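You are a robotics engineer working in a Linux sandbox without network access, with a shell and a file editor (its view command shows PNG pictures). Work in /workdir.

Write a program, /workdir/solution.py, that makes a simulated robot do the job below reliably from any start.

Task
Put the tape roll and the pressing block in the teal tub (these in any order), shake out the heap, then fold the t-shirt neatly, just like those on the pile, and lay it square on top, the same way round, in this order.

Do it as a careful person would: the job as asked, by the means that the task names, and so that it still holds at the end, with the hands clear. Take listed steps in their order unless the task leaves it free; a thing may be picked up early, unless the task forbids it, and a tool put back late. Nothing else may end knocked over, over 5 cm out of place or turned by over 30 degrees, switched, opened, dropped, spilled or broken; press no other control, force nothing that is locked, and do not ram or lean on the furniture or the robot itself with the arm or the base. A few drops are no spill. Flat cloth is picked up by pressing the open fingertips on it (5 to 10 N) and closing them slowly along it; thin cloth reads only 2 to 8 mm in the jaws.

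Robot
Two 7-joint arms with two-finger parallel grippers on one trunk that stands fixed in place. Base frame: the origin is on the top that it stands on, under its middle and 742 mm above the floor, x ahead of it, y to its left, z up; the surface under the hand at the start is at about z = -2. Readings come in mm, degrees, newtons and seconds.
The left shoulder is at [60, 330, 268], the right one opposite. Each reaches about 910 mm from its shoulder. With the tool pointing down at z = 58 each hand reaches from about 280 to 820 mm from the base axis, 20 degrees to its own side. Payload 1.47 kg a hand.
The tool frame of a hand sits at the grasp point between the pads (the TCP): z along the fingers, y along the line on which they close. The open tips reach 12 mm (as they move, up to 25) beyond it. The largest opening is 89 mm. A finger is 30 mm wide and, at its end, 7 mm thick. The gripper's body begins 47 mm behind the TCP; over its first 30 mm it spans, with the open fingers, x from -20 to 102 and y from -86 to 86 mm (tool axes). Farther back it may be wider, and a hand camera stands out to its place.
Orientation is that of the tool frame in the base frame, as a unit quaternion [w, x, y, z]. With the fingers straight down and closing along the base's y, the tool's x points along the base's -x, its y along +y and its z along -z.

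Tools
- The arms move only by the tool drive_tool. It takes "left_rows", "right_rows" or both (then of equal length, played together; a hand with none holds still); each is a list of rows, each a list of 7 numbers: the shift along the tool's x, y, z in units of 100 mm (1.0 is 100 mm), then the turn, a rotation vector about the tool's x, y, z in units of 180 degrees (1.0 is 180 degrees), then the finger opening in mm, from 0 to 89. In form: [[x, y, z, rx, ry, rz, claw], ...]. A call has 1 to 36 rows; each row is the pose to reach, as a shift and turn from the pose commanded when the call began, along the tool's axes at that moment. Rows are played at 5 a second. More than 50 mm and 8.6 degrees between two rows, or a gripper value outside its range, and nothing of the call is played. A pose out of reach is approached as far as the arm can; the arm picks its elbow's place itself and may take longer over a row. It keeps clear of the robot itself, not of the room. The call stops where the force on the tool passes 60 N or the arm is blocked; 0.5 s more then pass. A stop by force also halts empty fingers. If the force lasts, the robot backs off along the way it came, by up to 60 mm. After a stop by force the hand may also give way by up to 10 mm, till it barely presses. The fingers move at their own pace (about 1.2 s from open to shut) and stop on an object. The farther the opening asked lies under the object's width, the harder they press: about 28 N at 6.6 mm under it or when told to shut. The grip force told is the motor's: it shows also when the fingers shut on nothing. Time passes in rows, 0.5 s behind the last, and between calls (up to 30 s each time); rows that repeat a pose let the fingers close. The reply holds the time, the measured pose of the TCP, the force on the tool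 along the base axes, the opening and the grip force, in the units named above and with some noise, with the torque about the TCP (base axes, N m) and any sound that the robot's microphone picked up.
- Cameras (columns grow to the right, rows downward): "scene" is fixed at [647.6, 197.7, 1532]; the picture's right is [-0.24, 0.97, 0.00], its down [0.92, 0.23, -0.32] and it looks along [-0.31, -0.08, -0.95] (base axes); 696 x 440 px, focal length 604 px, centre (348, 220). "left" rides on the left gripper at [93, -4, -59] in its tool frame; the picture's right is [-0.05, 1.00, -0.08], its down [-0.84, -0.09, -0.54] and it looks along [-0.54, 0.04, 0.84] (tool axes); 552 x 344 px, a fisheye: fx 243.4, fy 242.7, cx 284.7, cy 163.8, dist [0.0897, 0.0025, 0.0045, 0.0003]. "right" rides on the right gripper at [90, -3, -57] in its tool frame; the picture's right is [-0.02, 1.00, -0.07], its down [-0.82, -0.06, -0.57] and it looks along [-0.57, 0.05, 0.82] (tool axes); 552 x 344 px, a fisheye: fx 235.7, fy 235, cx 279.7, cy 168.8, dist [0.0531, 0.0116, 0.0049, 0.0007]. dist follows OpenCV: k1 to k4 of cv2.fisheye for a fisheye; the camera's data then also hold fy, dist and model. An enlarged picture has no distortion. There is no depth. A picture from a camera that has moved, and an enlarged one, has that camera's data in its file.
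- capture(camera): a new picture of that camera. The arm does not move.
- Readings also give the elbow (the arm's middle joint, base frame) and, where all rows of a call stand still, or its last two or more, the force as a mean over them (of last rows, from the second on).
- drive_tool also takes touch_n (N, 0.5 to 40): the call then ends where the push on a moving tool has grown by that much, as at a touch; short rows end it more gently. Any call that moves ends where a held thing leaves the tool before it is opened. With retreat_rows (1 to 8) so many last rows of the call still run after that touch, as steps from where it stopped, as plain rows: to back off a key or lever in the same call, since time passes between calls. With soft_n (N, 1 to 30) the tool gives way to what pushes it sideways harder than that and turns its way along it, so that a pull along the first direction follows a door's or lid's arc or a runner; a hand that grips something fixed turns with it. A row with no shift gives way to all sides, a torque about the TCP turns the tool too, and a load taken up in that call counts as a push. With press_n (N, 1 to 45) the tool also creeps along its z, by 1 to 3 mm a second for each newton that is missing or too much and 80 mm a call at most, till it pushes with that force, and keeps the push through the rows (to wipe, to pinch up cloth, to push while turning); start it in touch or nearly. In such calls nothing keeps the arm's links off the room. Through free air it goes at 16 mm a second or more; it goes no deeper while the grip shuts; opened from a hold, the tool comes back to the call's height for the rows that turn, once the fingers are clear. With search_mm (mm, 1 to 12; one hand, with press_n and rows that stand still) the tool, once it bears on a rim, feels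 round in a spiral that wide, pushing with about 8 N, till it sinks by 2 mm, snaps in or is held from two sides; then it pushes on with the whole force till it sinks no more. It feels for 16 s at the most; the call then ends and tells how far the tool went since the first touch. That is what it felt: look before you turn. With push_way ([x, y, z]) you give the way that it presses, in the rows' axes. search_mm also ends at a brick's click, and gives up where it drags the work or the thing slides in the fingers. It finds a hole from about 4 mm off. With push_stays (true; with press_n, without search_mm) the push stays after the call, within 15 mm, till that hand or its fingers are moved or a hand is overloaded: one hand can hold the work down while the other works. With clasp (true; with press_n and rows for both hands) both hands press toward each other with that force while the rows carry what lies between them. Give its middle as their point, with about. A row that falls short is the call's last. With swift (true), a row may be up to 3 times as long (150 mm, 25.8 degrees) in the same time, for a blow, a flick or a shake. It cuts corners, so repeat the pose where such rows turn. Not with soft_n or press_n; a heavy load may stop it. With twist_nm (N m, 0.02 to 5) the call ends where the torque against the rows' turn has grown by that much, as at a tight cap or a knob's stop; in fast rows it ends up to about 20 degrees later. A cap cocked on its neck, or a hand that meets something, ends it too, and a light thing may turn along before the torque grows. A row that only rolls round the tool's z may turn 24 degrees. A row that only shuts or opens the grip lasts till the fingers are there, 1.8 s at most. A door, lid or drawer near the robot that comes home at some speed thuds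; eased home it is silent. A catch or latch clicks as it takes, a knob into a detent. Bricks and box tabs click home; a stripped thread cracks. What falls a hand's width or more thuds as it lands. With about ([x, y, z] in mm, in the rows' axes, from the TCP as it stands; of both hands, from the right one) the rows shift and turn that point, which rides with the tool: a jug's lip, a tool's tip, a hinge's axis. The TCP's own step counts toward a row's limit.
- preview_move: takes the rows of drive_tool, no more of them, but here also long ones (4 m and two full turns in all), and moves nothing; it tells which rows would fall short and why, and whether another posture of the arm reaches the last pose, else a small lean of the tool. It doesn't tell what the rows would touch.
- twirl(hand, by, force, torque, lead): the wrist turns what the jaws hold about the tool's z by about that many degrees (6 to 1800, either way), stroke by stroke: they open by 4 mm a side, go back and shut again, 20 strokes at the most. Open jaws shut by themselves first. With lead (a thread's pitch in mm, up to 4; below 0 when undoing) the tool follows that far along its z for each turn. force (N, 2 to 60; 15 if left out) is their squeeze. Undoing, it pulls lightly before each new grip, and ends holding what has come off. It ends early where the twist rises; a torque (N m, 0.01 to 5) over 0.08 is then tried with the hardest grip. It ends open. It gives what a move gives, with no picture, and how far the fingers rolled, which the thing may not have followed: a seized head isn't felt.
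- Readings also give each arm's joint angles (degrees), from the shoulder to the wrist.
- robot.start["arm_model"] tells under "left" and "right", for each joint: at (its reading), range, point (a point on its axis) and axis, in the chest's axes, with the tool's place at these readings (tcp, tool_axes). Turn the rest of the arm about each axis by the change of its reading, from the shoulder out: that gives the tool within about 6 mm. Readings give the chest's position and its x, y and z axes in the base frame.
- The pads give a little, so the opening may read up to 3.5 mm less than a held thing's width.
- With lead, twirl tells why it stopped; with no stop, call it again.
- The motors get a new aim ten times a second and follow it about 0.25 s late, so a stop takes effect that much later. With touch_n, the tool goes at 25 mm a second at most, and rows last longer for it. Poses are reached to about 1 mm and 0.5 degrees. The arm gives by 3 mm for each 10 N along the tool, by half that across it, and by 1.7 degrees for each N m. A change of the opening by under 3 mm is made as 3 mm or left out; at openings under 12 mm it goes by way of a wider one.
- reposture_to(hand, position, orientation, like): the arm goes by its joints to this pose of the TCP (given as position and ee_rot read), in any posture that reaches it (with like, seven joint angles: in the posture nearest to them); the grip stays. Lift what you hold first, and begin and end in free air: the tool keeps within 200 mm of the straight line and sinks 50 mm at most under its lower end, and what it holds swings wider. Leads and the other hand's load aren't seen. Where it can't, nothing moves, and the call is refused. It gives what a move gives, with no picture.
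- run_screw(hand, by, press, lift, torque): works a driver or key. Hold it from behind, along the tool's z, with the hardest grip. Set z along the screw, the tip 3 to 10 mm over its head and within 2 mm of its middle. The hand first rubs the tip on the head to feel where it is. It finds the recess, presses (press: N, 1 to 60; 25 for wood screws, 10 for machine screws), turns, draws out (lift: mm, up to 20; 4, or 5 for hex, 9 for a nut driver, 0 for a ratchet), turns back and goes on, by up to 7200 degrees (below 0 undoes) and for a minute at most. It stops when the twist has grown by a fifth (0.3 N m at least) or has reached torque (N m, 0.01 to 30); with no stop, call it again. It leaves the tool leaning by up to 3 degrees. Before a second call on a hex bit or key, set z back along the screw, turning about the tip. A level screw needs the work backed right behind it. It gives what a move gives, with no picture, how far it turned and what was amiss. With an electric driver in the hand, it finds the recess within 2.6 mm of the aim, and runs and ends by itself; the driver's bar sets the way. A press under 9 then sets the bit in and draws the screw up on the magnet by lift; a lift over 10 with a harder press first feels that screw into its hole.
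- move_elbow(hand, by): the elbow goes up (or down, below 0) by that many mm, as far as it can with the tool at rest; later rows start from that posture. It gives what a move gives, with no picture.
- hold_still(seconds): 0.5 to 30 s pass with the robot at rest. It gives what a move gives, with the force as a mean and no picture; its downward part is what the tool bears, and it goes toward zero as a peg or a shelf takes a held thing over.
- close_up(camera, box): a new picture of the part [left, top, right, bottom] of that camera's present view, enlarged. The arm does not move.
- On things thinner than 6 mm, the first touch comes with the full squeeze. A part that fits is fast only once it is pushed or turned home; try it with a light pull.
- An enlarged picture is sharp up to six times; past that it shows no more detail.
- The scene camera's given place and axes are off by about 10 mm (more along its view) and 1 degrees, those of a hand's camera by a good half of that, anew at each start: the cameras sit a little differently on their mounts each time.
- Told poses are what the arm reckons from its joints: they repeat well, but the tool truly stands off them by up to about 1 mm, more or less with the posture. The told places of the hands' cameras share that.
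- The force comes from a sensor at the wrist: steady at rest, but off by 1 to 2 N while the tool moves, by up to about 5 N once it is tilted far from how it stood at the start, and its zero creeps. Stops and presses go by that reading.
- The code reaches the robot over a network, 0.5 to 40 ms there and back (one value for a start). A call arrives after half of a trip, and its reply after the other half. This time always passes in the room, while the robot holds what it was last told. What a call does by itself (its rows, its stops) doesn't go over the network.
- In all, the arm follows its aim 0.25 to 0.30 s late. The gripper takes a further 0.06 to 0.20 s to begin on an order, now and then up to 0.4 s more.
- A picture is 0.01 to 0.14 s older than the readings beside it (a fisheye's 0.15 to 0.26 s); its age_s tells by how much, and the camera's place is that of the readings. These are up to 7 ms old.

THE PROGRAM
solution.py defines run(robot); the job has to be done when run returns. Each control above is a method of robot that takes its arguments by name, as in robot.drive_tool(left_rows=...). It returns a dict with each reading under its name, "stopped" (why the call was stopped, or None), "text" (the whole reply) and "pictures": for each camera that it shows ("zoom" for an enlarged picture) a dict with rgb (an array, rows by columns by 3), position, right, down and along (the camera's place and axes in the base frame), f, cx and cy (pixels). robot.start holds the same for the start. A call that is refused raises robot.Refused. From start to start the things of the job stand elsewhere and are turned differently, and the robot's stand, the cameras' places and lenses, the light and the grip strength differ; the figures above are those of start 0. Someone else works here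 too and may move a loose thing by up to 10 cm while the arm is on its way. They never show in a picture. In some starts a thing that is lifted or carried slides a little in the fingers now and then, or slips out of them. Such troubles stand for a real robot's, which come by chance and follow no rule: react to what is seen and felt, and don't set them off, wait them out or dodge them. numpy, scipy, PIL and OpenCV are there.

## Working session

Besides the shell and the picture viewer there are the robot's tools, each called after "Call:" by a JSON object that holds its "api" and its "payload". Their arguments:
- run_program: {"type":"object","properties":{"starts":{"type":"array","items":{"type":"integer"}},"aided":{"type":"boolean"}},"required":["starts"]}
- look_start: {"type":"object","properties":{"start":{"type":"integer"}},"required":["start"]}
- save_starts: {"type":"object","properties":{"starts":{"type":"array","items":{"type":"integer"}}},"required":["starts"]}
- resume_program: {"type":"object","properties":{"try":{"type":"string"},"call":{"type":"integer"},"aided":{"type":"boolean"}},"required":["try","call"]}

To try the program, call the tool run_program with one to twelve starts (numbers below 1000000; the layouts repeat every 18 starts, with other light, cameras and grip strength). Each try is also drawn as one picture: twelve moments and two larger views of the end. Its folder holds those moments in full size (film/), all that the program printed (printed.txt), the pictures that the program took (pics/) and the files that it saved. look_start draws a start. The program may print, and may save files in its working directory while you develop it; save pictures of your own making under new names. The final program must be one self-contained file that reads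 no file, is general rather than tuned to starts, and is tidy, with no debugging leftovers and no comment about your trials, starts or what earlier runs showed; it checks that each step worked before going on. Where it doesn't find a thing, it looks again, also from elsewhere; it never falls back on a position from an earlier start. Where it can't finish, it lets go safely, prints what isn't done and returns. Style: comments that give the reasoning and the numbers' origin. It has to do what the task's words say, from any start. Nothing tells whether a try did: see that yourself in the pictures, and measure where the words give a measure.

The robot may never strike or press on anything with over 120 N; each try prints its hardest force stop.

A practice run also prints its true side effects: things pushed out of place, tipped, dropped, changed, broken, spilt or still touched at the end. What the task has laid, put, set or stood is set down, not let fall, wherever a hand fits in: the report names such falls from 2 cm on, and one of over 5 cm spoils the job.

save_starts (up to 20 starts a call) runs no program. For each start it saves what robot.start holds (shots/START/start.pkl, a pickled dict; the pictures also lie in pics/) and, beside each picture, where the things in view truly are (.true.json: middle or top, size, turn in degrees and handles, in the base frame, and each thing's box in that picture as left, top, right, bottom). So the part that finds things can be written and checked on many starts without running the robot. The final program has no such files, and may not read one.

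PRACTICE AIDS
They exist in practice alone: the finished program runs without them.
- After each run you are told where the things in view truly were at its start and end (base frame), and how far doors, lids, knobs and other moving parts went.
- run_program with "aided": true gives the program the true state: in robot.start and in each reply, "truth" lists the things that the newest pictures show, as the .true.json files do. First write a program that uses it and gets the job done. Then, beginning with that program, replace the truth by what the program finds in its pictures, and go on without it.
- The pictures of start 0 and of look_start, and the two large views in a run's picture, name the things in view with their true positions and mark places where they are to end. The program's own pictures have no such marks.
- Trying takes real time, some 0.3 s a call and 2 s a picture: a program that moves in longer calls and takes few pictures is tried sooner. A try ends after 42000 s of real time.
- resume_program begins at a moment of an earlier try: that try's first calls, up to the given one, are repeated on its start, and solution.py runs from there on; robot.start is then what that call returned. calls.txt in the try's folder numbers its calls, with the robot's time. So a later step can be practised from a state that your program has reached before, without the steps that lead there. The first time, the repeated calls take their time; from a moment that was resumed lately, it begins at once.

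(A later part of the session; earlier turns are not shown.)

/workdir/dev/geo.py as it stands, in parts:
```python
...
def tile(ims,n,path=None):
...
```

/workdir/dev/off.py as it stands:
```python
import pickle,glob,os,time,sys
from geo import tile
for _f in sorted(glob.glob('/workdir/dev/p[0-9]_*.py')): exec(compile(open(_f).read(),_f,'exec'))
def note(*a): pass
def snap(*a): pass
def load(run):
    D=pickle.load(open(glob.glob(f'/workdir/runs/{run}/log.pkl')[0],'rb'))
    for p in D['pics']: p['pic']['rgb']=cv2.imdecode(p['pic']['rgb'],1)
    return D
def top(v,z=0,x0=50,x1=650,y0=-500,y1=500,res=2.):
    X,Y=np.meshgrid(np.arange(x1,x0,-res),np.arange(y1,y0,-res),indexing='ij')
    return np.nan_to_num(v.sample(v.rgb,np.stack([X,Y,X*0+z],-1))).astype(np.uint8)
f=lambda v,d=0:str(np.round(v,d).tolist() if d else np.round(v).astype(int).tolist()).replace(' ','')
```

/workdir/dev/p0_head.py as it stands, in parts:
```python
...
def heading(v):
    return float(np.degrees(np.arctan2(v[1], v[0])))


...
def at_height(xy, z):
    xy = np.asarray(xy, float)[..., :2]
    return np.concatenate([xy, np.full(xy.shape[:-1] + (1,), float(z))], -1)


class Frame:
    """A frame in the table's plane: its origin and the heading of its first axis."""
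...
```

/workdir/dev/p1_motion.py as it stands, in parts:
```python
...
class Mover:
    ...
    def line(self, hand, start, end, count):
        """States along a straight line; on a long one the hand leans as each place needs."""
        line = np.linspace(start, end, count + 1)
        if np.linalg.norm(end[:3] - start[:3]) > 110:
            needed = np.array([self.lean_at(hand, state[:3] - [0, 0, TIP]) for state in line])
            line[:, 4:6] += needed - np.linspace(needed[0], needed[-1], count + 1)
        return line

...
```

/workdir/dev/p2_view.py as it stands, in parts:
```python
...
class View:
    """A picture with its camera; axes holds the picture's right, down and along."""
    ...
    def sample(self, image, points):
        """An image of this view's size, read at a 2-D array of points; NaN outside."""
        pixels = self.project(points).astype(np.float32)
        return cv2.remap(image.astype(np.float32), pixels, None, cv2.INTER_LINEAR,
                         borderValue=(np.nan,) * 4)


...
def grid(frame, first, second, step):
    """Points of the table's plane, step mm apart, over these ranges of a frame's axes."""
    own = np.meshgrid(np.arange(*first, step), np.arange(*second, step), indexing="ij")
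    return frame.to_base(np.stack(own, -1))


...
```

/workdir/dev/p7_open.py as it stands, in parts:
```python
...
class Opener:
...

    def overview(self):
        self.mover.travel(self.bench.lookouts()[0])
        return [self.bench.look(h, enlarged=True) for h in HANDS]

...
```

```bash
cd /workdir/runs; awk '/gap/{p=1} p' 010_start20/log.txt | cut -c1-230 | head -60; ls 010_start20 010_start20/film
```

```text
* #74 gap [494.8, -6.3] [225.7, -238.3] place [130.0, -20.0] 4.0
  #75 130.3|127 reach<go_home l[344,189,254]F0,0,0 w88.7 r[344,-190,254]F0,0,0 w61.7   T 254,-2,-3 238,8,-3 157,-71,-4 291,-8,-4 n204,-79,0 o0.21 h99
  #76 135.9|130 take_posture<travel l[345,190,254]F0,0,0 w88.7 r[344,-190,254]F0,0,0 w61.7   T 254,-2,-3 238,8,-3 157,-71,-4 291,-8,-4 n204,-79,0 o0.21 h99
  #77 139.9|133 take_posture<travel l[345,190,254]F0,0,0 w88.7 r[345,-190,254]F0,1,0 w61.7   T 254,-2,-3 238,8,-3 157,-71,-4 291,-8,-4 n204,-79,0 o0.21 h99
  #78 141.5|135 reach<travel l[314,150,430]F0,0,0 w88.7 r[314,-150,430]F0,1,0 w88.7   T 254,-2,-3 238,8,-3 157,-71,-4 291,-8,-4 n204,-79,0 o0.21 h99
  #81 143.2|139 reach<go_home l[345,190,254]F0,0,0 w88.7 r[345,-190,254]F0,0,0 w88.7   T 254,-2,-3 238,8,-3 157,-71,-4 291,-8,-4 n204,-79,0 o0.21 h99
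  #82 147.8|142 take_posture<pinch l[345,190,254]F0,0,0 w88.7 r[345,-190,254]F0,0,0 w88.7   T 254,-2,-3 238,8,-3 157,-71,-4 291,-8,-4 n204,-79,0 o0.21 h99
  #83 153.3|146 take_posture<pinch l[345,190,254]F0,0,0 w88.7 r[345,-190,254]F0,0,1 w88.7   T 254,-2,-3 238,8,-3 157,-71,-4 291,-8,-4 n204,-79,0 o0.21 h99
  #84 156.9|153 pinch<pick_up_heap l[266,-99,43]F0,0,0 w54.9 r[325,-340,250]F0,1,0 w88.7   T 254,-2,-3 238,8,-3 157,-71,-4 291,-8,-4 n204,-79,0 o0.21 h94
  #85 159.7|186 pinch<pick_up_heap l[261,-72,29]F0,-1,4 w4.7 r[325,-340,250]F0,1,0 w88.7   T 254,-1,-3 238,8,-3 157,-71,-4 291,-7,-4 n202,-78,0 o0.2 h92
* #85 pinch {'left': (193, 4.7, 17.5)}
  #86 163.4|254 carry<take_lowest l[191,-48,528]F0,0,-1 w4.0 r[325,-340,250]F0,1,0 w88.7   T 248,33,181 149,-20,85 186,-73,191 220,-44,427 n222,-60,417 o0.12 h522
  #87 164.2|266 take_posture<take_lowest l[190,-48,527]F0,0,-1 w4.0 r[325,-340,250]F0,1,0 w88.7   T 187,52,180 159,-36,82 188,-78,191 225,-41,427 n225,-62,419 o0.12 h522
  #88 166.2|307 shake<take_lowest l[190,-48,528]F0,0,-1 w4.0 r[325,-340,250]F0,1,0 w88.7   T 180,41,176 160,-30,81 193,-73,189 225,-41,428 n225,-63,420 o0.12 h522
  #89 169.7|394 reach<take_lowest l[576,221,169]F0,0,0 w4.0 r[289,-50,279]F0,1,0 w54.9   T 370,197,-1 298,67,-2 385,90,6 595,234,63 n575,206,48 o0.31 h163
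  #91 172.2|459 pinch<take_lowest l[576,220,170]F0,0,0 w4.0 r[304,80,28]F0,1,0 w49.6   T 370,197,-1 297,66,-2 385,90,6 595,233,63 n575,206,48 o0.31 h164
  #92 174.3|520 pinch<take_lowest l[576,220,170]F0,0,0 w4.0 r[323,100,22]F-2,-2,10 w4.3   T 370,197,-1 319,103,5 385,90,6 595,234,64 n575,206,48 o0.29 h164
* #92 pinch {'right': (-222, 4.3, 8.4)}
* #92 span 317.5
  #93 178.7|615 let_go<take_diagonal l[325,340,250]F0,0,0 w54.9 r[323,100,22]F-1,-1,9 w4.3   T 377,199,-2 319,103,5 390,94,7 490,274,-233 n510,185,-105 o0.27 h30
  #94 182.4|678 carry<take_lowest l[325,340,250]F0,0,0 w54.9 r[187,50,525]F0,0,0 w4.3   T 123,-23,255 184,54,508 200,121,196 269,69,31 n113,120,108 o0.12 h523
  #95 184.2|699 take_posture<take_lowest l[325,340,250]F0,0,0 w54.9 r[187,49,525]F0,0,0 w4.3   T 140,-31,253 184,54,508 214,111,197 236,59,26 n133,154,111 o0.12 h523
  #96 186.0|721 shake<take_lowest l[325,340,250]F0,0,0 w54.9 r[187,49,526]F0,1,0 w4.3   T 132,-20,251 185,54,509 219,103,191 246,44,31 n154,141,103 o0.12 h524
  #97 189.5|764 reach<take_lowest l[286,52,280]F0,0,0 w54.9 r[575,-216,169]F0,1,0 w4.3   T 500,-223,-3 572,-211,153 421,-60,-4 321,29,-4 n309,29,9 o0.32 h168
  #99 191.9|795 pinch<take_lowest l[241,-29,29]F0,0,0 w49.6 r[575,-216,169]F0,1,0 w4.3   T 500,-223,-3 572,-211,153 421,-60,-4 321,29,-3 n309,29,9 o0.32 h168
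  #100 194.3|833 pinch<take_lowest l[264,-42,24]F-2,1,8 w4.7 r[575,-216,169]F0,1,0 w4.3   T 500,-223,-3 572,-211,153 421,-61,-4 321,27,-4 n307,26,11 o0.31 h168
* #100 pinch {'left': (243, 4.7, 24.7)}
* #100 span 384.7
  #101 198.6|916 let_go<take_diagonal l[264,-42,24]F-1,1,9 w4.3 r[325,-340,250]F0,1,0 w55.2   T 501,-223,-3 539,-227,-110 420,-60,-4 321,27,-4 n307,26,11 o0.31 h31
  #102 201.6|957 carry<take_lowest l[192,-48,525]F0,0,-1 w4.3 r[326,-339,250]F0,0,0 w55.2   T 107,-94,147 159,-68,60 222,23,197 168,20,439 n185,12,450 o0.12 h525
  #103 203.5|980 take_posture<take_lowest l[192,-48,526]F0,0,-1 w4.3 r[326,-339,250]F0,0,0 w55.2   T 124,-90,144 162,-69,59 201,28,198 156,9,440 n176,6,451 o0.11 h525
  #104 205.4|1003 shake<take_lowest l[192,-47,526]F0,0,-1 w4.3 r[326,-339,250]F0,1,0 w55.2   T 126,-95,143 159,-59,65 208,27,196 159,9,437 n178,5,448 o0.11 h525
  #105 209.6|1075 reach<take_lowest l[576,221,170]F0,0,0 w4.3 r[290,-51,280]F0,0,0 w55.2   T 317,35,16 251,48,0 425,179,-4 574,270,69 n584,259,85 o0.31 h169
  #107 211.8|1120 pinch<take_lowest l[576,221,170]F0,0,0 w4.3 r[251,63,28]F0,1,0 w49.9   T 317,35,15 247,50,-1 425,179,-4 574,269,69 n584,259,85 o0.31 h169
  #108 214.6|1170 pinch<take_lowest l[576,221,170]F0,0,0 w4.3 r[276,64,23]F-1,0,8 w4.7   T 318,35,15 274,44,-1 425,179,-4 574,270,69 n584,259,85 o0.3 h169
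* #108 pinch {'right': (-273, 4.7, 23.0)}
* #108 span 368.7
  #109 218.9|1244 let_go<take_diagonal l[325,340,251]F0,0,0 w54.2 r[277,64,23]F-1,0,8 w4.3   T 318,52,27 274,44,-1 429,182,-4 516,257,-100 n494,243,-124 o0.28 h33
  #110 222.1|1292 carry<take_lowest l[325,340,251]F0,0,0 w54.2 r[187,48,526]F0,1,-1 w4.3   T 230,-22,266 193,28,502 140,18,193 243,19,46 n173,158,103 o0.14 h520
  #111 223.5|1310 take_posture<take_lowest l[325,340,251]F0,0,0 w54.2 r[187,48,526]F0,1,-1 w4.3   T 236,-1,263 193,28,502 153,17,191 250,2,47 n154,156,104 o0.13 h520
  #112 225.5|1335 shake<take_lowest l[325,340,251]F0,0,0 w54.2 r[188,48,527]F0,1,-1 w4.3   T 234,10,262 193,28,503 165,34,185 252,-3,50 n148,142,104 o0.14 h521
  #113 229.7|1392 reach<take_lowest l[286,53,279]F0,0,0 w54.2 r[575,-216,171]F0,1,0 w4.3   T 501,-171,-3 580,-236,147 354,-88,4 267,-51,-4 n376,71,10 o0.44 h165
  #115 231.9|1428 pinch<take_lowest l[316,23,28]F0,0,0 w49.6 r[575,-216,171]F0,1,0 w4.3   T 501,-171,-3 580,-236,146 354,-88,4 267,-51,-4 n375,71,12 o0.44 h165
  #116 234.6|1473 pinch<take_lowest l[337,7,24]F-1,1,11 w4.0 r[575,-216,171]F0,1,0 w4.3   T 501,-171,-3 580,-236,146 354,-89,4 271,-46,-4 n374,64,17 o0.41 h165
* #116 pinch {'left': (231, 4.0, 13.3)}
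* #116 span 356.3
  #117 238.2|1537 let_go<take_diagonal l[338,6,24]F-1,0,10 w3.7 r[325,-340,250]F0,1,0 w55.5   T 505,-165,-3 569,-235,-138 359,-92,5 272,-46,-4 n374,64,17 o0.39 h32
* #117 CRASH Traceback (most recent call last):
  File "solution.py", line 1278, in run
    try: _run(r)
         ~~~~^^^
  File "solution.py", line 1235, in run
    op.take_sleeves(op.take_diagonal()); op.lay_by_sleeves()
                    ~~~~~~~~~~~~~~~~^^
  File "solution.py", line 1167, in take_diagonal
    raise Trouble("the shirt stays tangled")
<run_path>.Trouble: the shirt stays tangled

010_start20:
calls.txt
film
film.png
log.pkl
log.txt
pics
printed.txt
solution.py

010_start20/film:
00_0s.png
01_22s.png
02_33s.png
03_52s.png
04_69s.png
05_87s.png
06_98s.png
07_122s.png
08_148s.png
09_179s.png
10_202s.png
11_238s.png
```

```bash
cd /workdir/dev; cat geo.py | head -30; cat > /tmp/a.py <<'E'
from off import *
ims=[]
for s in (20,22,23,29):
    D=load(f'010_start{s}')
    for p in D['pics']:
        if 'take_lowest' in p['where'] and p['where'][0]=='look':
            v=View(p['pic']); im=top(v,0,100,650,-330,330,2.).copy()
            t=p['things']['orange t-shirt']
            px=lambda q:(int((330-q[1])/2),int((650-q[0])/2))
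            for k,c in enumerate(t['own_corners']): cv2.circle(im,px(c),4,(0,0,255) if k<2 else (0,255,0),-1)
            cv2.circle(im,px(t['neck']),4,(255,0,255),-1)
            r=D['calls'][p['n']][3]; cv2.drawMarker(im,px(r[p['cam']+'_position']),(255,255,0),0,10)
            ims.append(im)
cv2.imwrite('/tmp/a.png',np.vstack([np.hstack(ims[i:i+4]) for i in range(0,16,4)])[...,::-1])
E
PYTHONPATH=. python3 /tmp/a.py
```

```text
import numpy as np, cv2, json, pickle
from PIL import Image
def project(p, P):
    P=np.asarray(P,float); d=P-np.asarray(p['position'])
    x=d@np.asarray(p['right']); y=d@np.asarray(p['down']); z=d@np.asarray(p['along'])
    if p.get('model')=='fisheye':
        r=np.hypot(x,y)+1e-9; t=np.arctan2(r,z); k=p['dist']
        td=t*(1+k[0]*t**2+k[1]*t**4+k[2]*t**6+k[3]*t**8)
        return np.stack([p['cx']+p['f']*td*x/r,p['cy']+p.get('fy',p['f'])*td*y/r],-1)
    return np.stack([p['cx']+p['f']*x/z,p['cy']+p.get('fy',p['f'])*y/z],-1)
def ortho(p,z=0,x0=-250,x1=750,y0=-750,y1=750,res=2.0):
    xs=np.arange(x1,x0,-res); ys=np.arange(y1,y0,-res)
    X,Y=np.meshgrid(xs,ys,indexing='ij')
    uv=project(p,np.stack([X,Y,np.full_like(X,z)],-1)).astype(np.float32)
    return cv2.remap(np.ascontiguousarray(p['rgb']),uv[...,0],uv[...,1],cv2.INTER_LINEAR)
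def loadpic(path):
    p=json.load(open(path[:-4]+'.json')); 
    for k in ('position','right','down','along','dist'):
        if k in p: p[k]=np.array(p[k])
    p['rgb']=np.array(Image.open(path).convert('RGB')); return p
def tile(ims,n,path=None):
    h=max(i.shape[0] for i in ims); w=max(i.shape[1] for i in ims)
    W=np.zeros((h*((len(ims)+n-1)//n),w*n,3),np.uint8)
    for k,i in enumerate(ims):
        if i.ndim==2: i=np.dstack([i]*3)
        W[k//n*h:k//n*h+i.shape[0],k%n*w:k%n*w+i.shape[1]]=i
    if path: Image.fromarray(W).save(path)
    return WTraceback (most recent call last):
  File "/tmp/a.py", line 1, in <module>
    from off import *
  File "/workdir/dev/off.py", line 2, in <module>
    from geo import tile
  File "/workdir/dev/geo.py", line 1, in <module>
    import numpy as np, cv2, json, pickle
ModuleNotFoundError: No module named 'cv2'
```

View /tmp/a.png

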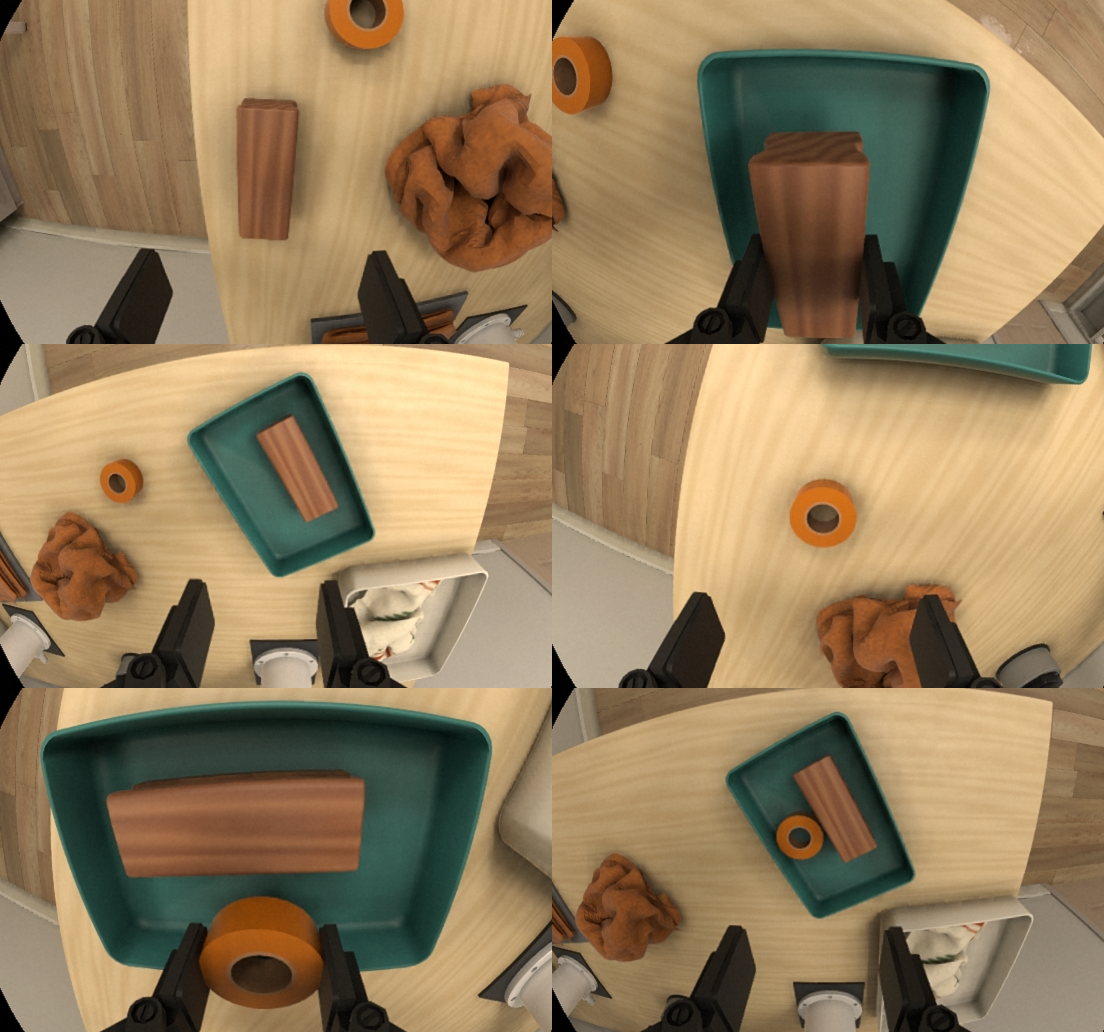

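```bash
cd /workdir/dev; python3 - < /tmp/a.py
```

```text
(no output)
```

View /tmp/a.png

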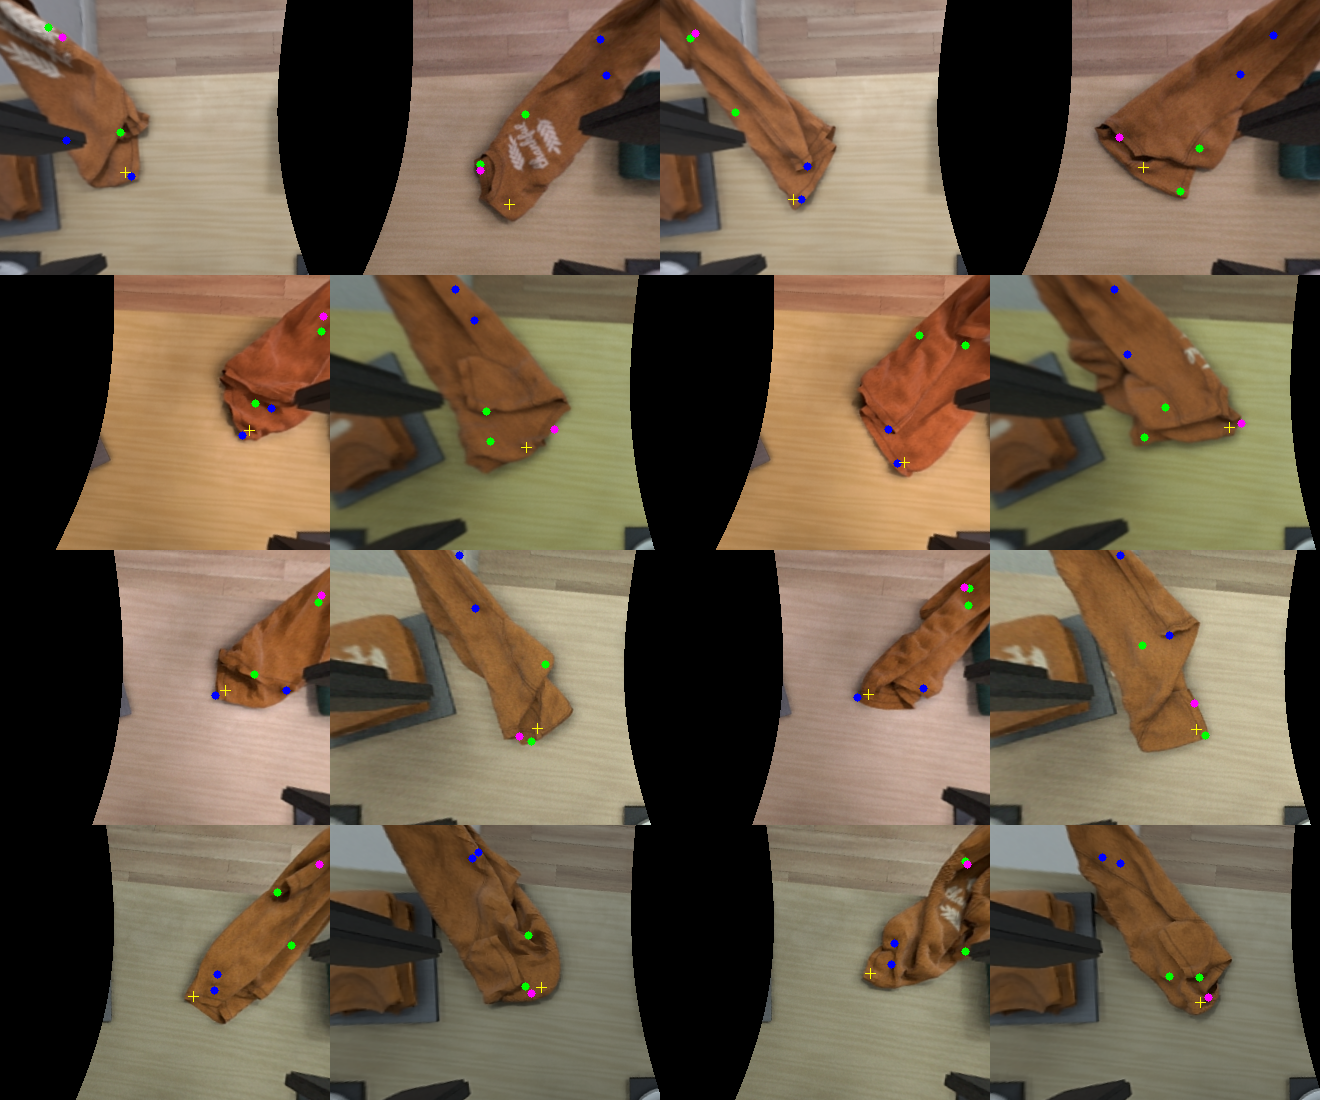

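```bash
cd /workdir/dev; cat > /tmp/a.py <<'E'
from off import *
rows=[]
for s in (24,26,28):
    D=load(f'010_start{s}'); ims=[]
    for p in D['pics']:
        w=p['where']
        if p['n']>100 and w[0]=='look' and (('take_sleeves' in w) or ('overview' in w and p['cam']=='right')):
            v=View(p['pic']); im=top(v,0,50,650,-350,300,2.4).copy()
            t=p['things']['orange t-shirt']
            px=lambda q:(int((300-q[1])/2.4),int((650-q[0])/2.4))
            for k,c in enumerate(t['own_corners']): cv2.circle(im,px(c),3,(0,0,255) if k<2 else (0,255,0),-1)
            cv2.circle(im,px(t['neck']),3,(255,0,255),-1)
            cv2.putText(im,f"{s} #{p['n']} {t['lies_open']}",(3,14),0,.5,(255,255,255))
            ims.append(im)
    ims=ims[1:]
    rows+=(ims+[ims[0]*0]*6)[:6]
tile(rows,6,'/tmp/a.png')
E
python3 - < /tmp/a.py
```

```text
(no output)
```

View /tmp/a.png

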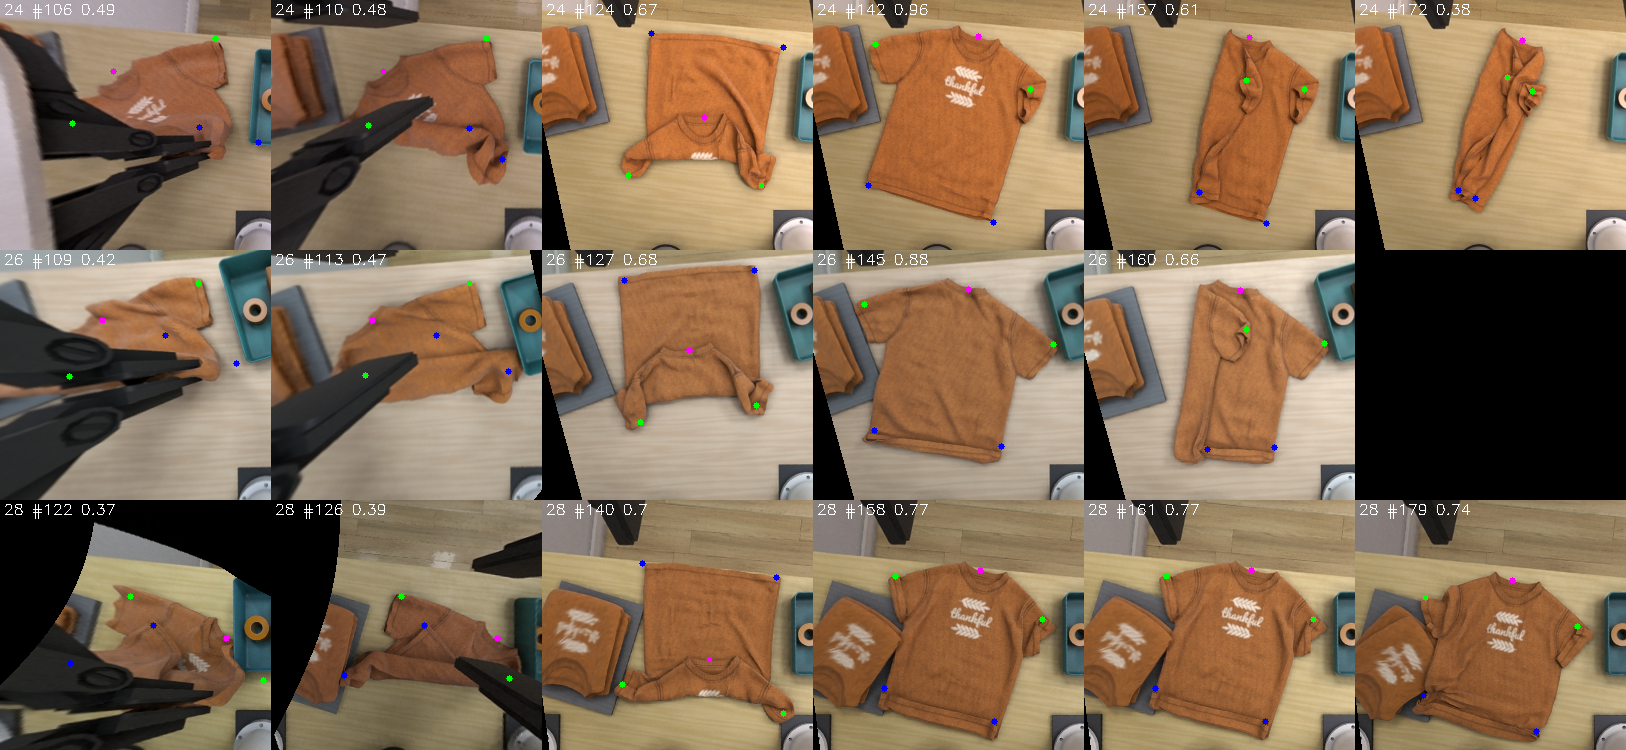

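```bash
cd /workdir/runs; for s in 24 26 28; do grep -E 'gap|STAGE flat ' 010_start$s/log.txt | cut -c1-700; done; echo; awk '/^  #126 /{p=1} p' 010_start24/log.txt | grep -vE 'take_posture|go_home|STAGE|travel' | cut -c1-200; echo;  awk '/^  #144 /{p=1} /^  #158/{p=0} p' 010_start28/log.txt | head -12| cut -c1-200; echo; tail -22 010_start26/log.txt | head -5 | cut -c1-400
```

```text
* #74 gap [583.7, -112.3] [107.3, -332.8] place [170.0, 10.0] -16.0
* #142 STAGE flat {'name': 'orange t-shirt', 'centre': [373.0, -42.0, 3.0], 'corners': [[556.0, 134.0, 8.0], [205.0, 166.0, 17.0], [116.0, -133.0, 13.0], [457.0, -265.0, 7.0]], 'top_z': 28.0, 'own_corners': [[205.0, 166.0, 17.0], [116.0, -133.0, 13.0], [435.0, -223.0, 23.0], [544.0, 151.0, 10.0]], 'lies_open': 0.96, 'neck': [563.0, -97.0, 1.0]}
* #77 gap [612.2, -46.6] [148.4, -241.8] place [170.0, 20.0] -12.0
* #145 STAGE flat {'name': 'orange t-shirt', 'centre': [363.0, -30.0, 5.0], 'corners': [[519.0, 178.0, 1.0], [212.0, 163.0, 12.0], [151.0, -145.0, 5.0], [424.0, -276.0, 10.0]], 'top_z': 31.0, 'own_corners': [[178.0, -153.0, 20.0], [216.0, 153.0, 22.0], [519.0, 177.0, 8.0], [424.0, -276.0, 10.0]], 'lies_open': 0.88, 'neck': [555.0, -74.0, 4.0]}
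* #74 gap [485.8, -122.0] [47.5, -292.7] place [130.0, 10.0] -16.0
* #158 STAGE flat {'name': 'orange t-shirt', 'centre': [299.0, -47.0, 0.0], 'corners': [[462.0, 124.0, 1.0], [163.0, 142.0, 11.0], [89.0, -135.0, -2.0], [344.0, -273.0, -4.0]], 'top_z': 24.0, 'own_corners': [[197.0, 128.0, 13.0], [119.0, -135.0, 9.0], [363.0, -251.0, 11.0], [467.0, 103.0, 12.0]], 'lies_open': 0.77, 'neck': [482.0, -102.0, -4.0]}

  #128 250.7|1369 pinch<lay_by_hem l[556,23,33]F1,0,1 w42.4 r[525,-263,33]F0,0,0 w42.0   T 569,37,1 536,-279,8 205,-226,17 228,93,4 n368,-91,6 o0.67 h34
  #129 253.4|1408 pinch<lay_by_hem l[536,25,27]F-1,1,7 w5.2 r[507,-266,26]F1,0,7 w5.2   T 539,32,1 508,-279,8 205,-226,17 228,93,4 n368,-91,6 o0.62 h34
* #129 pinch {'left': (264, 5.2, 3.9), 'right': (-261, 5.2, 4.0)}
  #130 256.7|1453 carry<lay_by_hem l[498,68,439]F0,0,0 w5.2 r[415,-214,440]F0,1,0 w3.2   T 502,76,413 415,-229,422 448,-242,91 534,87,80 n456,-60,23 o0.12 h432
  #131 258.1|1470 stretch<lay_by_hem l[500,78,439]F-1,-2,0 w5.2 r[413,-224,441]F1,2,-1 w3.2 stopped in row 4 (left hand): the force on the tool changed by as much as was asked; the commanded pose now 
* #131 stretch 314.1 [-0.6, -2.4, 0.0] [0.8, 2.0, -0.9]
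  #132 260.4|1499 shake<lay_by_hem l[498,71,440]F0,-1,0 w5.2 r[414,-216,440]F0,1,0 w3.2   T 502,78,414 414,-232,422 441,-230,82 538,84,80 n450,-60,18 o0.12 h432
  #133 266.5|1577 carry<lay_by_hem l[232,153,34]F0,-2,0 w5.2 r[147,-140,32]F1,1,2 w3.2   T 237,159,7 146,-158,16 438,-224,23 544,151,10 n563,-97,1 o0.91 h28
  #134 268.8|1607 release<lay_by_hem l[232,154,33]F0,0,0 w45.2 r[147,-141,32]F0,0,0 w45.2   T 240,158,12 144,-135,22 435,-223,23 544,151,10 n563,-97,1 o0.92 h28
  #135 269.9|1619 release<lay_by_hem l[232,154,78]F0,0,0 w45.2 r[147,-142,76]F0,0,0 w45.2   T 205,166,17 116,-133,13 435,-223,23 544,151,10 n563,-97,1 o0.96 h28
  #146 303.2|1651 pinch<side_fold l[224,152,33]F0,0,0 w39.6 r[518,141,33]F0,0,0 w39.6   T 205,167,7 116,-133,13 435,-223,23 545,152,7 n563,-97,1 o0.96 h28
  #147 305.4|1697 pinch<side_fold l[243,146,27]F-3,1,11 w5.2 r[502,148,27]F2,0,6 w4.4   T 236,160,1 114,-129,13 435,-223,23 517,165,1 n559,-88,1 o0.91 h28
* #147 pinch {'left': (254, 5.2, 4.5), 'right': (-286, 4.4, 12.1)}
  #148 309.2|1778 carry<side_fold l[202,3,34]F1,0,1 w5.2 r[426,-102,34]F0,1,4 w4.0   T 196,19,7 114,-136,12 434,-225,23 441,-86,8 n556,-95,1 o0.61 h37
  #149 311.4|1821 release<side_fold l[202,4,34]F0,0,1 w34.8 r[426,-101,34]F-1,0,1 w34.8   T 187,22,8 114,-138,13 435,-228,23 455,-90,9 n559,-96,1 o0.61 h38
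  #150 312.3|1834 release<side_fold l[203,4,79]F0,0,0 w35.2 r[426,-104,76]F0,1,0 w35.2   T 187,24,15 114,-138,13 435,-228,23 457,-89,26 n559,-96,1 o0.61 h40
  #161 345.4|1870 pinch<side_fold l[418,-207,32]F0,0,0 w40.0 r[139,-134,33]F0,0,-1 w40.0   T 187,24,15 116,-139,8 434,-228,5 457,-89,26 n559,-96,1 o0.61 h40
  #162 347.6|1904 pinch<side_fold l[401,-203,28]F1,0,6 w6.0 r[158,-133,28]F-2,-2,13 w4.0   T 186,23,15 147,-137,1 401,-220,3 451,-89,27 n547,-112,1 o0.58 h40
* #162 pinch {'right': (-271, 4.0, 14.7), 'left': (254, 6.0, 20.5)}
  #163 349.7|1944 carry<side_fold l[428,-94,37]F-1,-2,9 w6.0 r[198,7,34]F0,-2,7 w3.6   T 193,51,12 188,5,7 427,-110,12 465,-68,16 n553,-102,1 o0.34 h44
  #164 352.1|1995 release<side_fold l[428,-94,40]F0,0,2 w34.8 r[198,8,36]F-1,0,2 w34.5   T 192,52,14 183,6,12 436,-114,18 467,-69,16 n553,-101,1 o0.35 h41
  #165 353.0|2006 release<side_fold l[427,-90,75]F0,0,0 w34.8 r[197,7,77]F0,0,-1 w34.8   T 192,52,17 174,11,24 430,-127,26 465,-67,19 n554,-101,1 o0.38 h45

  #144 301.3|2033 pinch<lay_by_hem l[486,40,28]F1,0,0 w42.0 r[455,-241,28]F0,0,0 w42.0   T 498,59,-4 462,-262,4 138,-280,2 208,107,11 n268,-103,2 o0.7 h24
  #145 303.5|2057 pinch<lay_by_hem l[487,20,21]F1,2,7 w3.5 r[459,-221,22]F-1,-2,8 w4.0   T 497,20,-3 466,-223,6 138,-280,2 209,107,10 n268,-103,2 o0.66 h24
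* #145 pinch {'left': (174, 3.5, 20.5), 'right': (-186, 4.0, 9.3)}
  #146 306.1|2091 carry<lay_by_hem l[449,43,433]F1,0,-1 w3.3 r[383,-188,434]F0,0,0 w3.5   T 458,42,409 389,-190,419 377,-207,92 451,93,92 n355,-74,29 o0.19 h430
  #147 308.0|2114 stretch<lay_by_hem l[455,65,434]F0,-3,-1 w3.5 r[377,-210,435]F1,3,0 w3.5 stopped in row 7 (left hand): the force on the tool changed by as much as was asked; the commanded pose now l
* #147 stretch 285.8 [-0.1, -2.9, -0.9] [0.8, 2.9, -0.1]
  #148 310.4|2141 shake<lay_by_hem l[453,58,433]F0,-1,-1 w3.5 r[379,-203,435]F0,1,0 w3.5   T 462,57,409 385,-205,419 361,-213,86 447,96,86 n379,-73,26 o0.16 h430
  #149 315.2|2206 carry<lay_by_hem l[190,135,31]F3,-2,9 w3.3 r[112,-126,27]F1,2,1 w3.5   T 199,134,6 118,-131,12 366,-252,11 467,103,12 n482,-102,-4 o0.78 h23
  #150 317.5|2240 release<lay_by_hem l[190,135,31]F1,0,-1 w45.1 r[112,-127,27]F0,0,2 w44.9   T 196,127,12 121,-121,7 362,-251,11 467,103,12 n481,-102,-4 o0.77 h23
  #151 318.5|2254 release<lay_by_hem l[187,140,71]F1,0,0 w45.1 r[111,-128,72]F0,1,0 w45.1   T 197,128,13 119,-135,9 363,-251,11 467,103,12 n482,-102,-4 o0.77 h24
  #152 319.3|2261 go_home<travel l[188,140,100]F1,0,-1 w45.1 r[111,-129,99]F0,0,0 w45.1   T 197,128,13 119,-135,9 363,-251,11 467,103,12 n482,-102,-4 o0.77 h24
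  #153 321.5|2267 reach<go_home l[352,190,255]F1,0,0 w45.1 r[352,-191,254]F0,0,0 w45.1   T 197,128,13 119,-135,9 363,-251,11 467,103,12 n482,-102,-4 o0.77 h24

* #160 STAGE side {'name': 'orange t-shirt', 'centre': [354.0, -66.0, 6.0], 'corners': [[559.0, 6.0, 17.0], [170.0, 68.0, 17.0], [150.0, -149.0, 4.0], [425.0, -277.0, 8.0]], 'top_z': 31.0, 'own_corners': [[177.0, -156.0, 20.0], [171.0, 4.0, 17.0], [460.0, -89.0, 28.0], [425.0, -277.0, 8.0]], 'lies_open': 0.66, 'neck': [554.0, -75.0, 4.0]}
  #161 325.3|1778 reach<go_home l[460,190,254]F-1,0,0 w88.8 r[460,-190,255]F0,0,0 w88.8   T 177,-156,20 171,4,17 460,-89,28 425,-277,8 n554,-75,4 o0.66 h31
  #162 329.3|1781 take_posture<pinch l[460,189,254]F-1,0,0 w88.3 r[460,-190,255]F0,0,0 w88.8   T 177,-156,20 171,4,17 460,-89,28 425,-277,8 n554,-75,4 o0.66 h31
  #163 333.2|1784 take_posture<pinch l[460,190,254]F-1,0,0 w88.3 r[460,-190,254]F0,1,0 w88.8   T 177,-156,20 171,4,17 460,-89,28 425,-277,8 n554,-75,4 o0.66 h31
  #164 338.8|1800 pinch<side_fold l[411,-269,56]F-1,-4,24 w42.8 r[197,-150,33]F0,0,0 w40.5   T 176,-157,14 171,4,17 460,-89,28 425,-277,8 n554,-75,4 o0.66 h31
```

View /workdir/runs/010_start28/film.png

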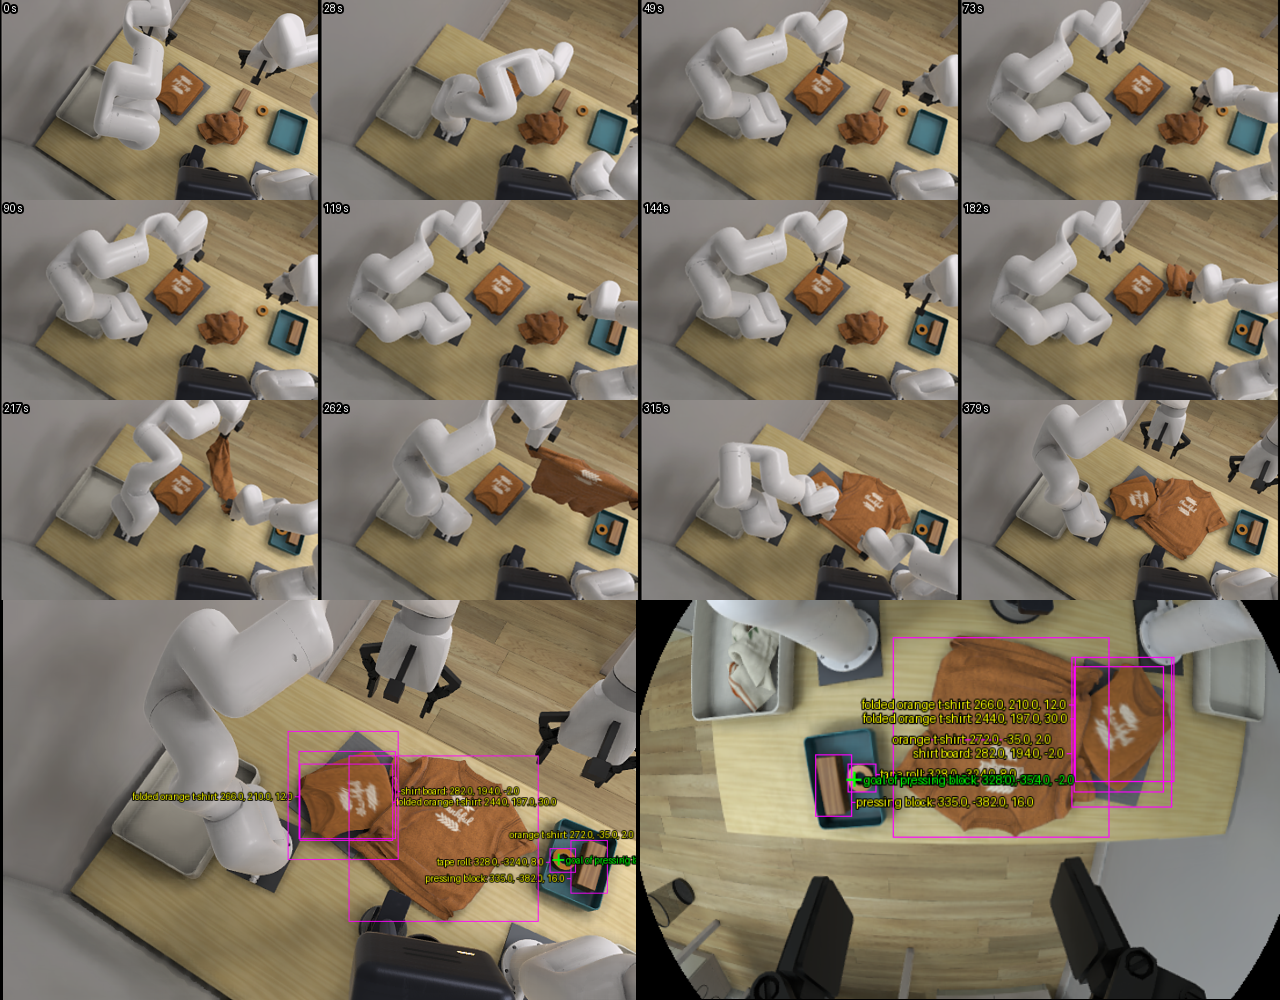

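```bash
cd /workdir/dev; cat lay.py; cat mock.py t_mock.py; cat > /tmp/a.py <<'E'
from off import *
ims=[]
for s,n in ((24,142),(26,145)):
    D=load(f'010_start{s}')
    p=[p for p in D['pics'] if p['n']==n][0]; t=p['things']['orange t-shirt']
    oc=np.array(t['own_corners'])[:,:2]; nk=np.array(t['neck'][:2]); F=Frame(nk,heading(nk-oc[:2].mean(0)))
    v=View(p['pic']); pl=grid(F,(-450,50),(-300,300),0.8)
    im=np.nan_to_num(v.sample(v.rgb,at_height(pl,5))).astype(np.uint8)[::-1,::-1].copy()
    for k in range(0,601,50): cv2.line(im,(int(k/.8),0),(int(k/.8),700),(255,255,255),1) if k==300 else None
    for a in range(-450,51,50):
        for b in range(-300,301,50): cv2.circle(im,(int((300-b)/.8),int((50-a)/.8)),2,(0,0,255),-1)
    ims.append(im)
tile(ims,2,'/tmp/a.png')
E
python3 - < /tmp/a.py
```

```text
from off import *
import json
def layout(s):
    S=pickle.load(open(f'/workdir/shots/{s}/start.pkl','rb'))
    T={}
    for fn in glob.glob(f'/workdir/shots/{s}/pics/*.true.json'):
        for t in json.load(open(fn))['things']:
            if t['name']=='folded orange t-shirt' and t['name'] in T and T[t['name']]['top_z']>t['top_z']: continue
            if t['name']=='teal tub' and 'top' not in t: continue
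            T[t['name']]=t
    return S,T
if __name__=='__main__':
    ims=[];L={}
    for s in range(18):
        S,T=layout(s); table=find_front_edge([View(p) for p in S['pictures'].values()])
        L[s]=(table.origin,table.angle,T,{k:v for k,v in S.items() if k!='pictures'})
        im=top(View(S['pictures']['scene']),0,-100,700,-560,560,3.4).copy()
        P=lambda p:(int((560-p[1])/3.4),int((700-p[0])/3.4))
        for y in (330,-330):
            for r in (230,712): cv2.circle(im,P((60,y)),int(r/3.4),(0,0,255),1)
        c=np.array(T['folded orange t-shirt']['corners'])
        cv2.putText(im,f"{s} e{table.origin[0]:.0f}",(5,15),0,0.5,(255,255,0),1)
        ims.append(im)
    pickle.dump(L,open('layouts.pkl','wb'))
    tile(ims,4,'/tmp/a.png'); print(json.dumps(S['arm_model']['right']))
"""Kinematic mock: rows are played on the arm model; perception is stubbed by the test."""
import os,pickle,sys,time,numpy as np
src=open('/workdir/solution.py').read().split('# ---- development only')[0]
exec(compile(src,'solution.py','exec'))
NOTES=[]
def note(*a): NOTES.append(' '.join(str(np.round(x,0).tolist()) if isinstance(x,(np.ndarray,float)) else str(x) for x in a))
def snap(*a): pass
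L=pickle.load(open('/workdir/dev/layouts.pkl','rb'))
class Robot:
    class Refused(Exception): pass
    def __init__(s,k):
        s.start=dict(L[k][3]); s.things=dict(L[k][2]); s.t=0; s.tc=0; s.span=490; s.rep=0
        s.arms={h:Arm(s.start['arm_model'][h],np.array(s.start['chest position'])) for h in HANDS}
        s.q={h:np.radians(s.start[h+'_joint angles']) for h in HANDS}; s.w={h:89 for h in HANDS}
    def read(s,stopped=None):
        r={'stopped':stopped,'time':s.t}
        for h in HANDS:
            p,R,_,_=s.arms[h].forward(s.q[h])
            r.update({h+'_position':p,h+'_ee_rot':np.roll(Rotation.from_matrix(R).as_quat(),1),h+'_joint angles':np.degrees(s.q[h]),h+'_gripper_width':max(s.w[h],4),h+'_contact_force':[0,0,0],h+'_grasp_force':28})
        if os.environ.get('V'):
            f=sys._getframe(2); st=[]
            while f and len(st)<3: st.append(f.f_code.co_name); f=f.f_back
            print('<'.join(st[1:])[:24].ljust(24),*[str(r[h+'_position'].round().astype(int).tolist()+r[h+'_joint angles'].round().astype(int).tolist()[:6]).replace(' ','') for h in HANDS])
        return r
    def capture(s,**k): pass
    def reposture_to(s,hand,like,**k): s.q[hand]=np.radians(like); s.rep+=1; return s.read()
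    def drive_tool(s,**k):
        hs=[h for h in HANDS if h+'_rows' in k]; P={h:s.arms[h].forward(s.q[h])[:2] for h in hs}; assert hs
        n=len(k[hs[0]+'_rows']); s.t+=0.5+0.2*n; s.tc+=(0.5+0.2*n)*(min(s.w.values())==0)
        for i in range(n):
            for h in hs:
                r=np.array(k[h+'_rows'][i]); p=P[h][0]+P[h][1]@r[:3]*100; R=Rotation.from_matrix(P[h][1])*Rotation.from_rotvec(r[3:6]*np.pi)
                fz=R.apply([0,0,1.]); st=np.r_[p,0,unit(fz[:2])*np.degrees(np.arccos(np.clip(-fz[2],-1,1))),0]; st[3]-=(tool_rotation(st).inv()*R).as_rotvec(degrees=True)[2]
                s.q[h]=s.arms[h].follow(s.q[h],st); s.w[h]=r[6]
            if 'touch_n' in k and i==min(3,n-1): return s.read('as was asked')
        return s.read()
def bench(k):
    r=Robot(k); b=Bench.__new__(Bench); b.robot=r; b.table=Frame(L[k][0],L[k][1]); T=L[k][2]
    b.mover=Mover(r,Frame(b.table.to_base([-780,0]),b.table.angle)); b.plane=grid(b.table,(-520,30),(-560,520),2); b.level=-3
    t=T['teal tub']; b.tub=Box(t['top'],wrap(t['yaw']+90,180),np.array(t['size'][::-1])+10,41)
    t=T.get('folded orange t-shirt') or {'centre':[400,260],'corners':[[0,0],[0,0],[0,1],[0,0]]}; c=np.array(t['corners']); b.pile=Box(t['centre'],{1:79,5:-73}.get(k,heading(c[2]-c[3])-90),(214,184),46)
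    b.look=lambda *a,**k:None
    first=b.lookouts()[0]; b.mover.go({'right':first['right']})
    for h in HANDS[::-1]: b.mover.take_posture(h,first[h])
    return b
from mock import *
import traceback
for k in map(int,sys.argv[1:]):
    t0=time.time(); NOTES.clear(); b=bench(k); hd=Handler(b); op=Opener(b,hd); rng=np.random.default_rng(k); cnt=[0]
    def blob(c,r): P=b.plane.reshape(-1,2); return P[np.linalg.norm(P-c,axis=1)<r]
    def cp(views):
        who=sys._getframe(1).f_code.co_name
        if who=='pick_up_heap': return blob(b.table.to_base([-260,-50]),110)
        if who=='take_lowest':
            l=sys._getframe(1).f_locals; cnt[0]+=1; return blob(l['start']+unit(l['end']-l['start'])*(250 if cnt[0]==1 else 50)+rng.normal(0,10,2),50)
        if who=='take_sleeves': return blob(op.gap.to_base([-90,80*(-1)**k]),50)
        return blob(op.gap.to_base([-200,0]),150)
    op.cloth_points=cp
    try:
        op.take_sleeves(op.take_diagonal()); op.lay_by_sleeves()
        for var in (dict(hem='par',edge=1,side='par',over=30),dict(hem='across',edge=0,side='across',over=30)):
            b.robot.things['orange t-shirt']=dict(own_corners=op.gap.to_base([[-50,130],[-50,-130],[-300,200],[-300,-200]]),lies_open=1)
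            lay_by_hem(op,var); op.overview()
            b.robot.things['orange t-shirt']=dict(own_corners=op.place.to_base([[0,130],[0,-130],[335,220],[335,-220]]),lies_open=1)
            for s in (1,-1): side_fold(op,s,op.place,var)
    except Trouble as e: print('TROUBLE',e,[f.name for f in traceback.extract_tb(e.__traceback__)][1:])
    ob=[n for n in NOTES if n.startswith('obj')]
    print(k,f'cpu {time.time()-t0:.0f} t {b.robot.t:.0f} cloth {b.robot.tc:.0f} rep {b.robot.rep}',NOTES[0],len(ob),ob[:1],[n for n in NOTES if n.startswith('SING')])
```

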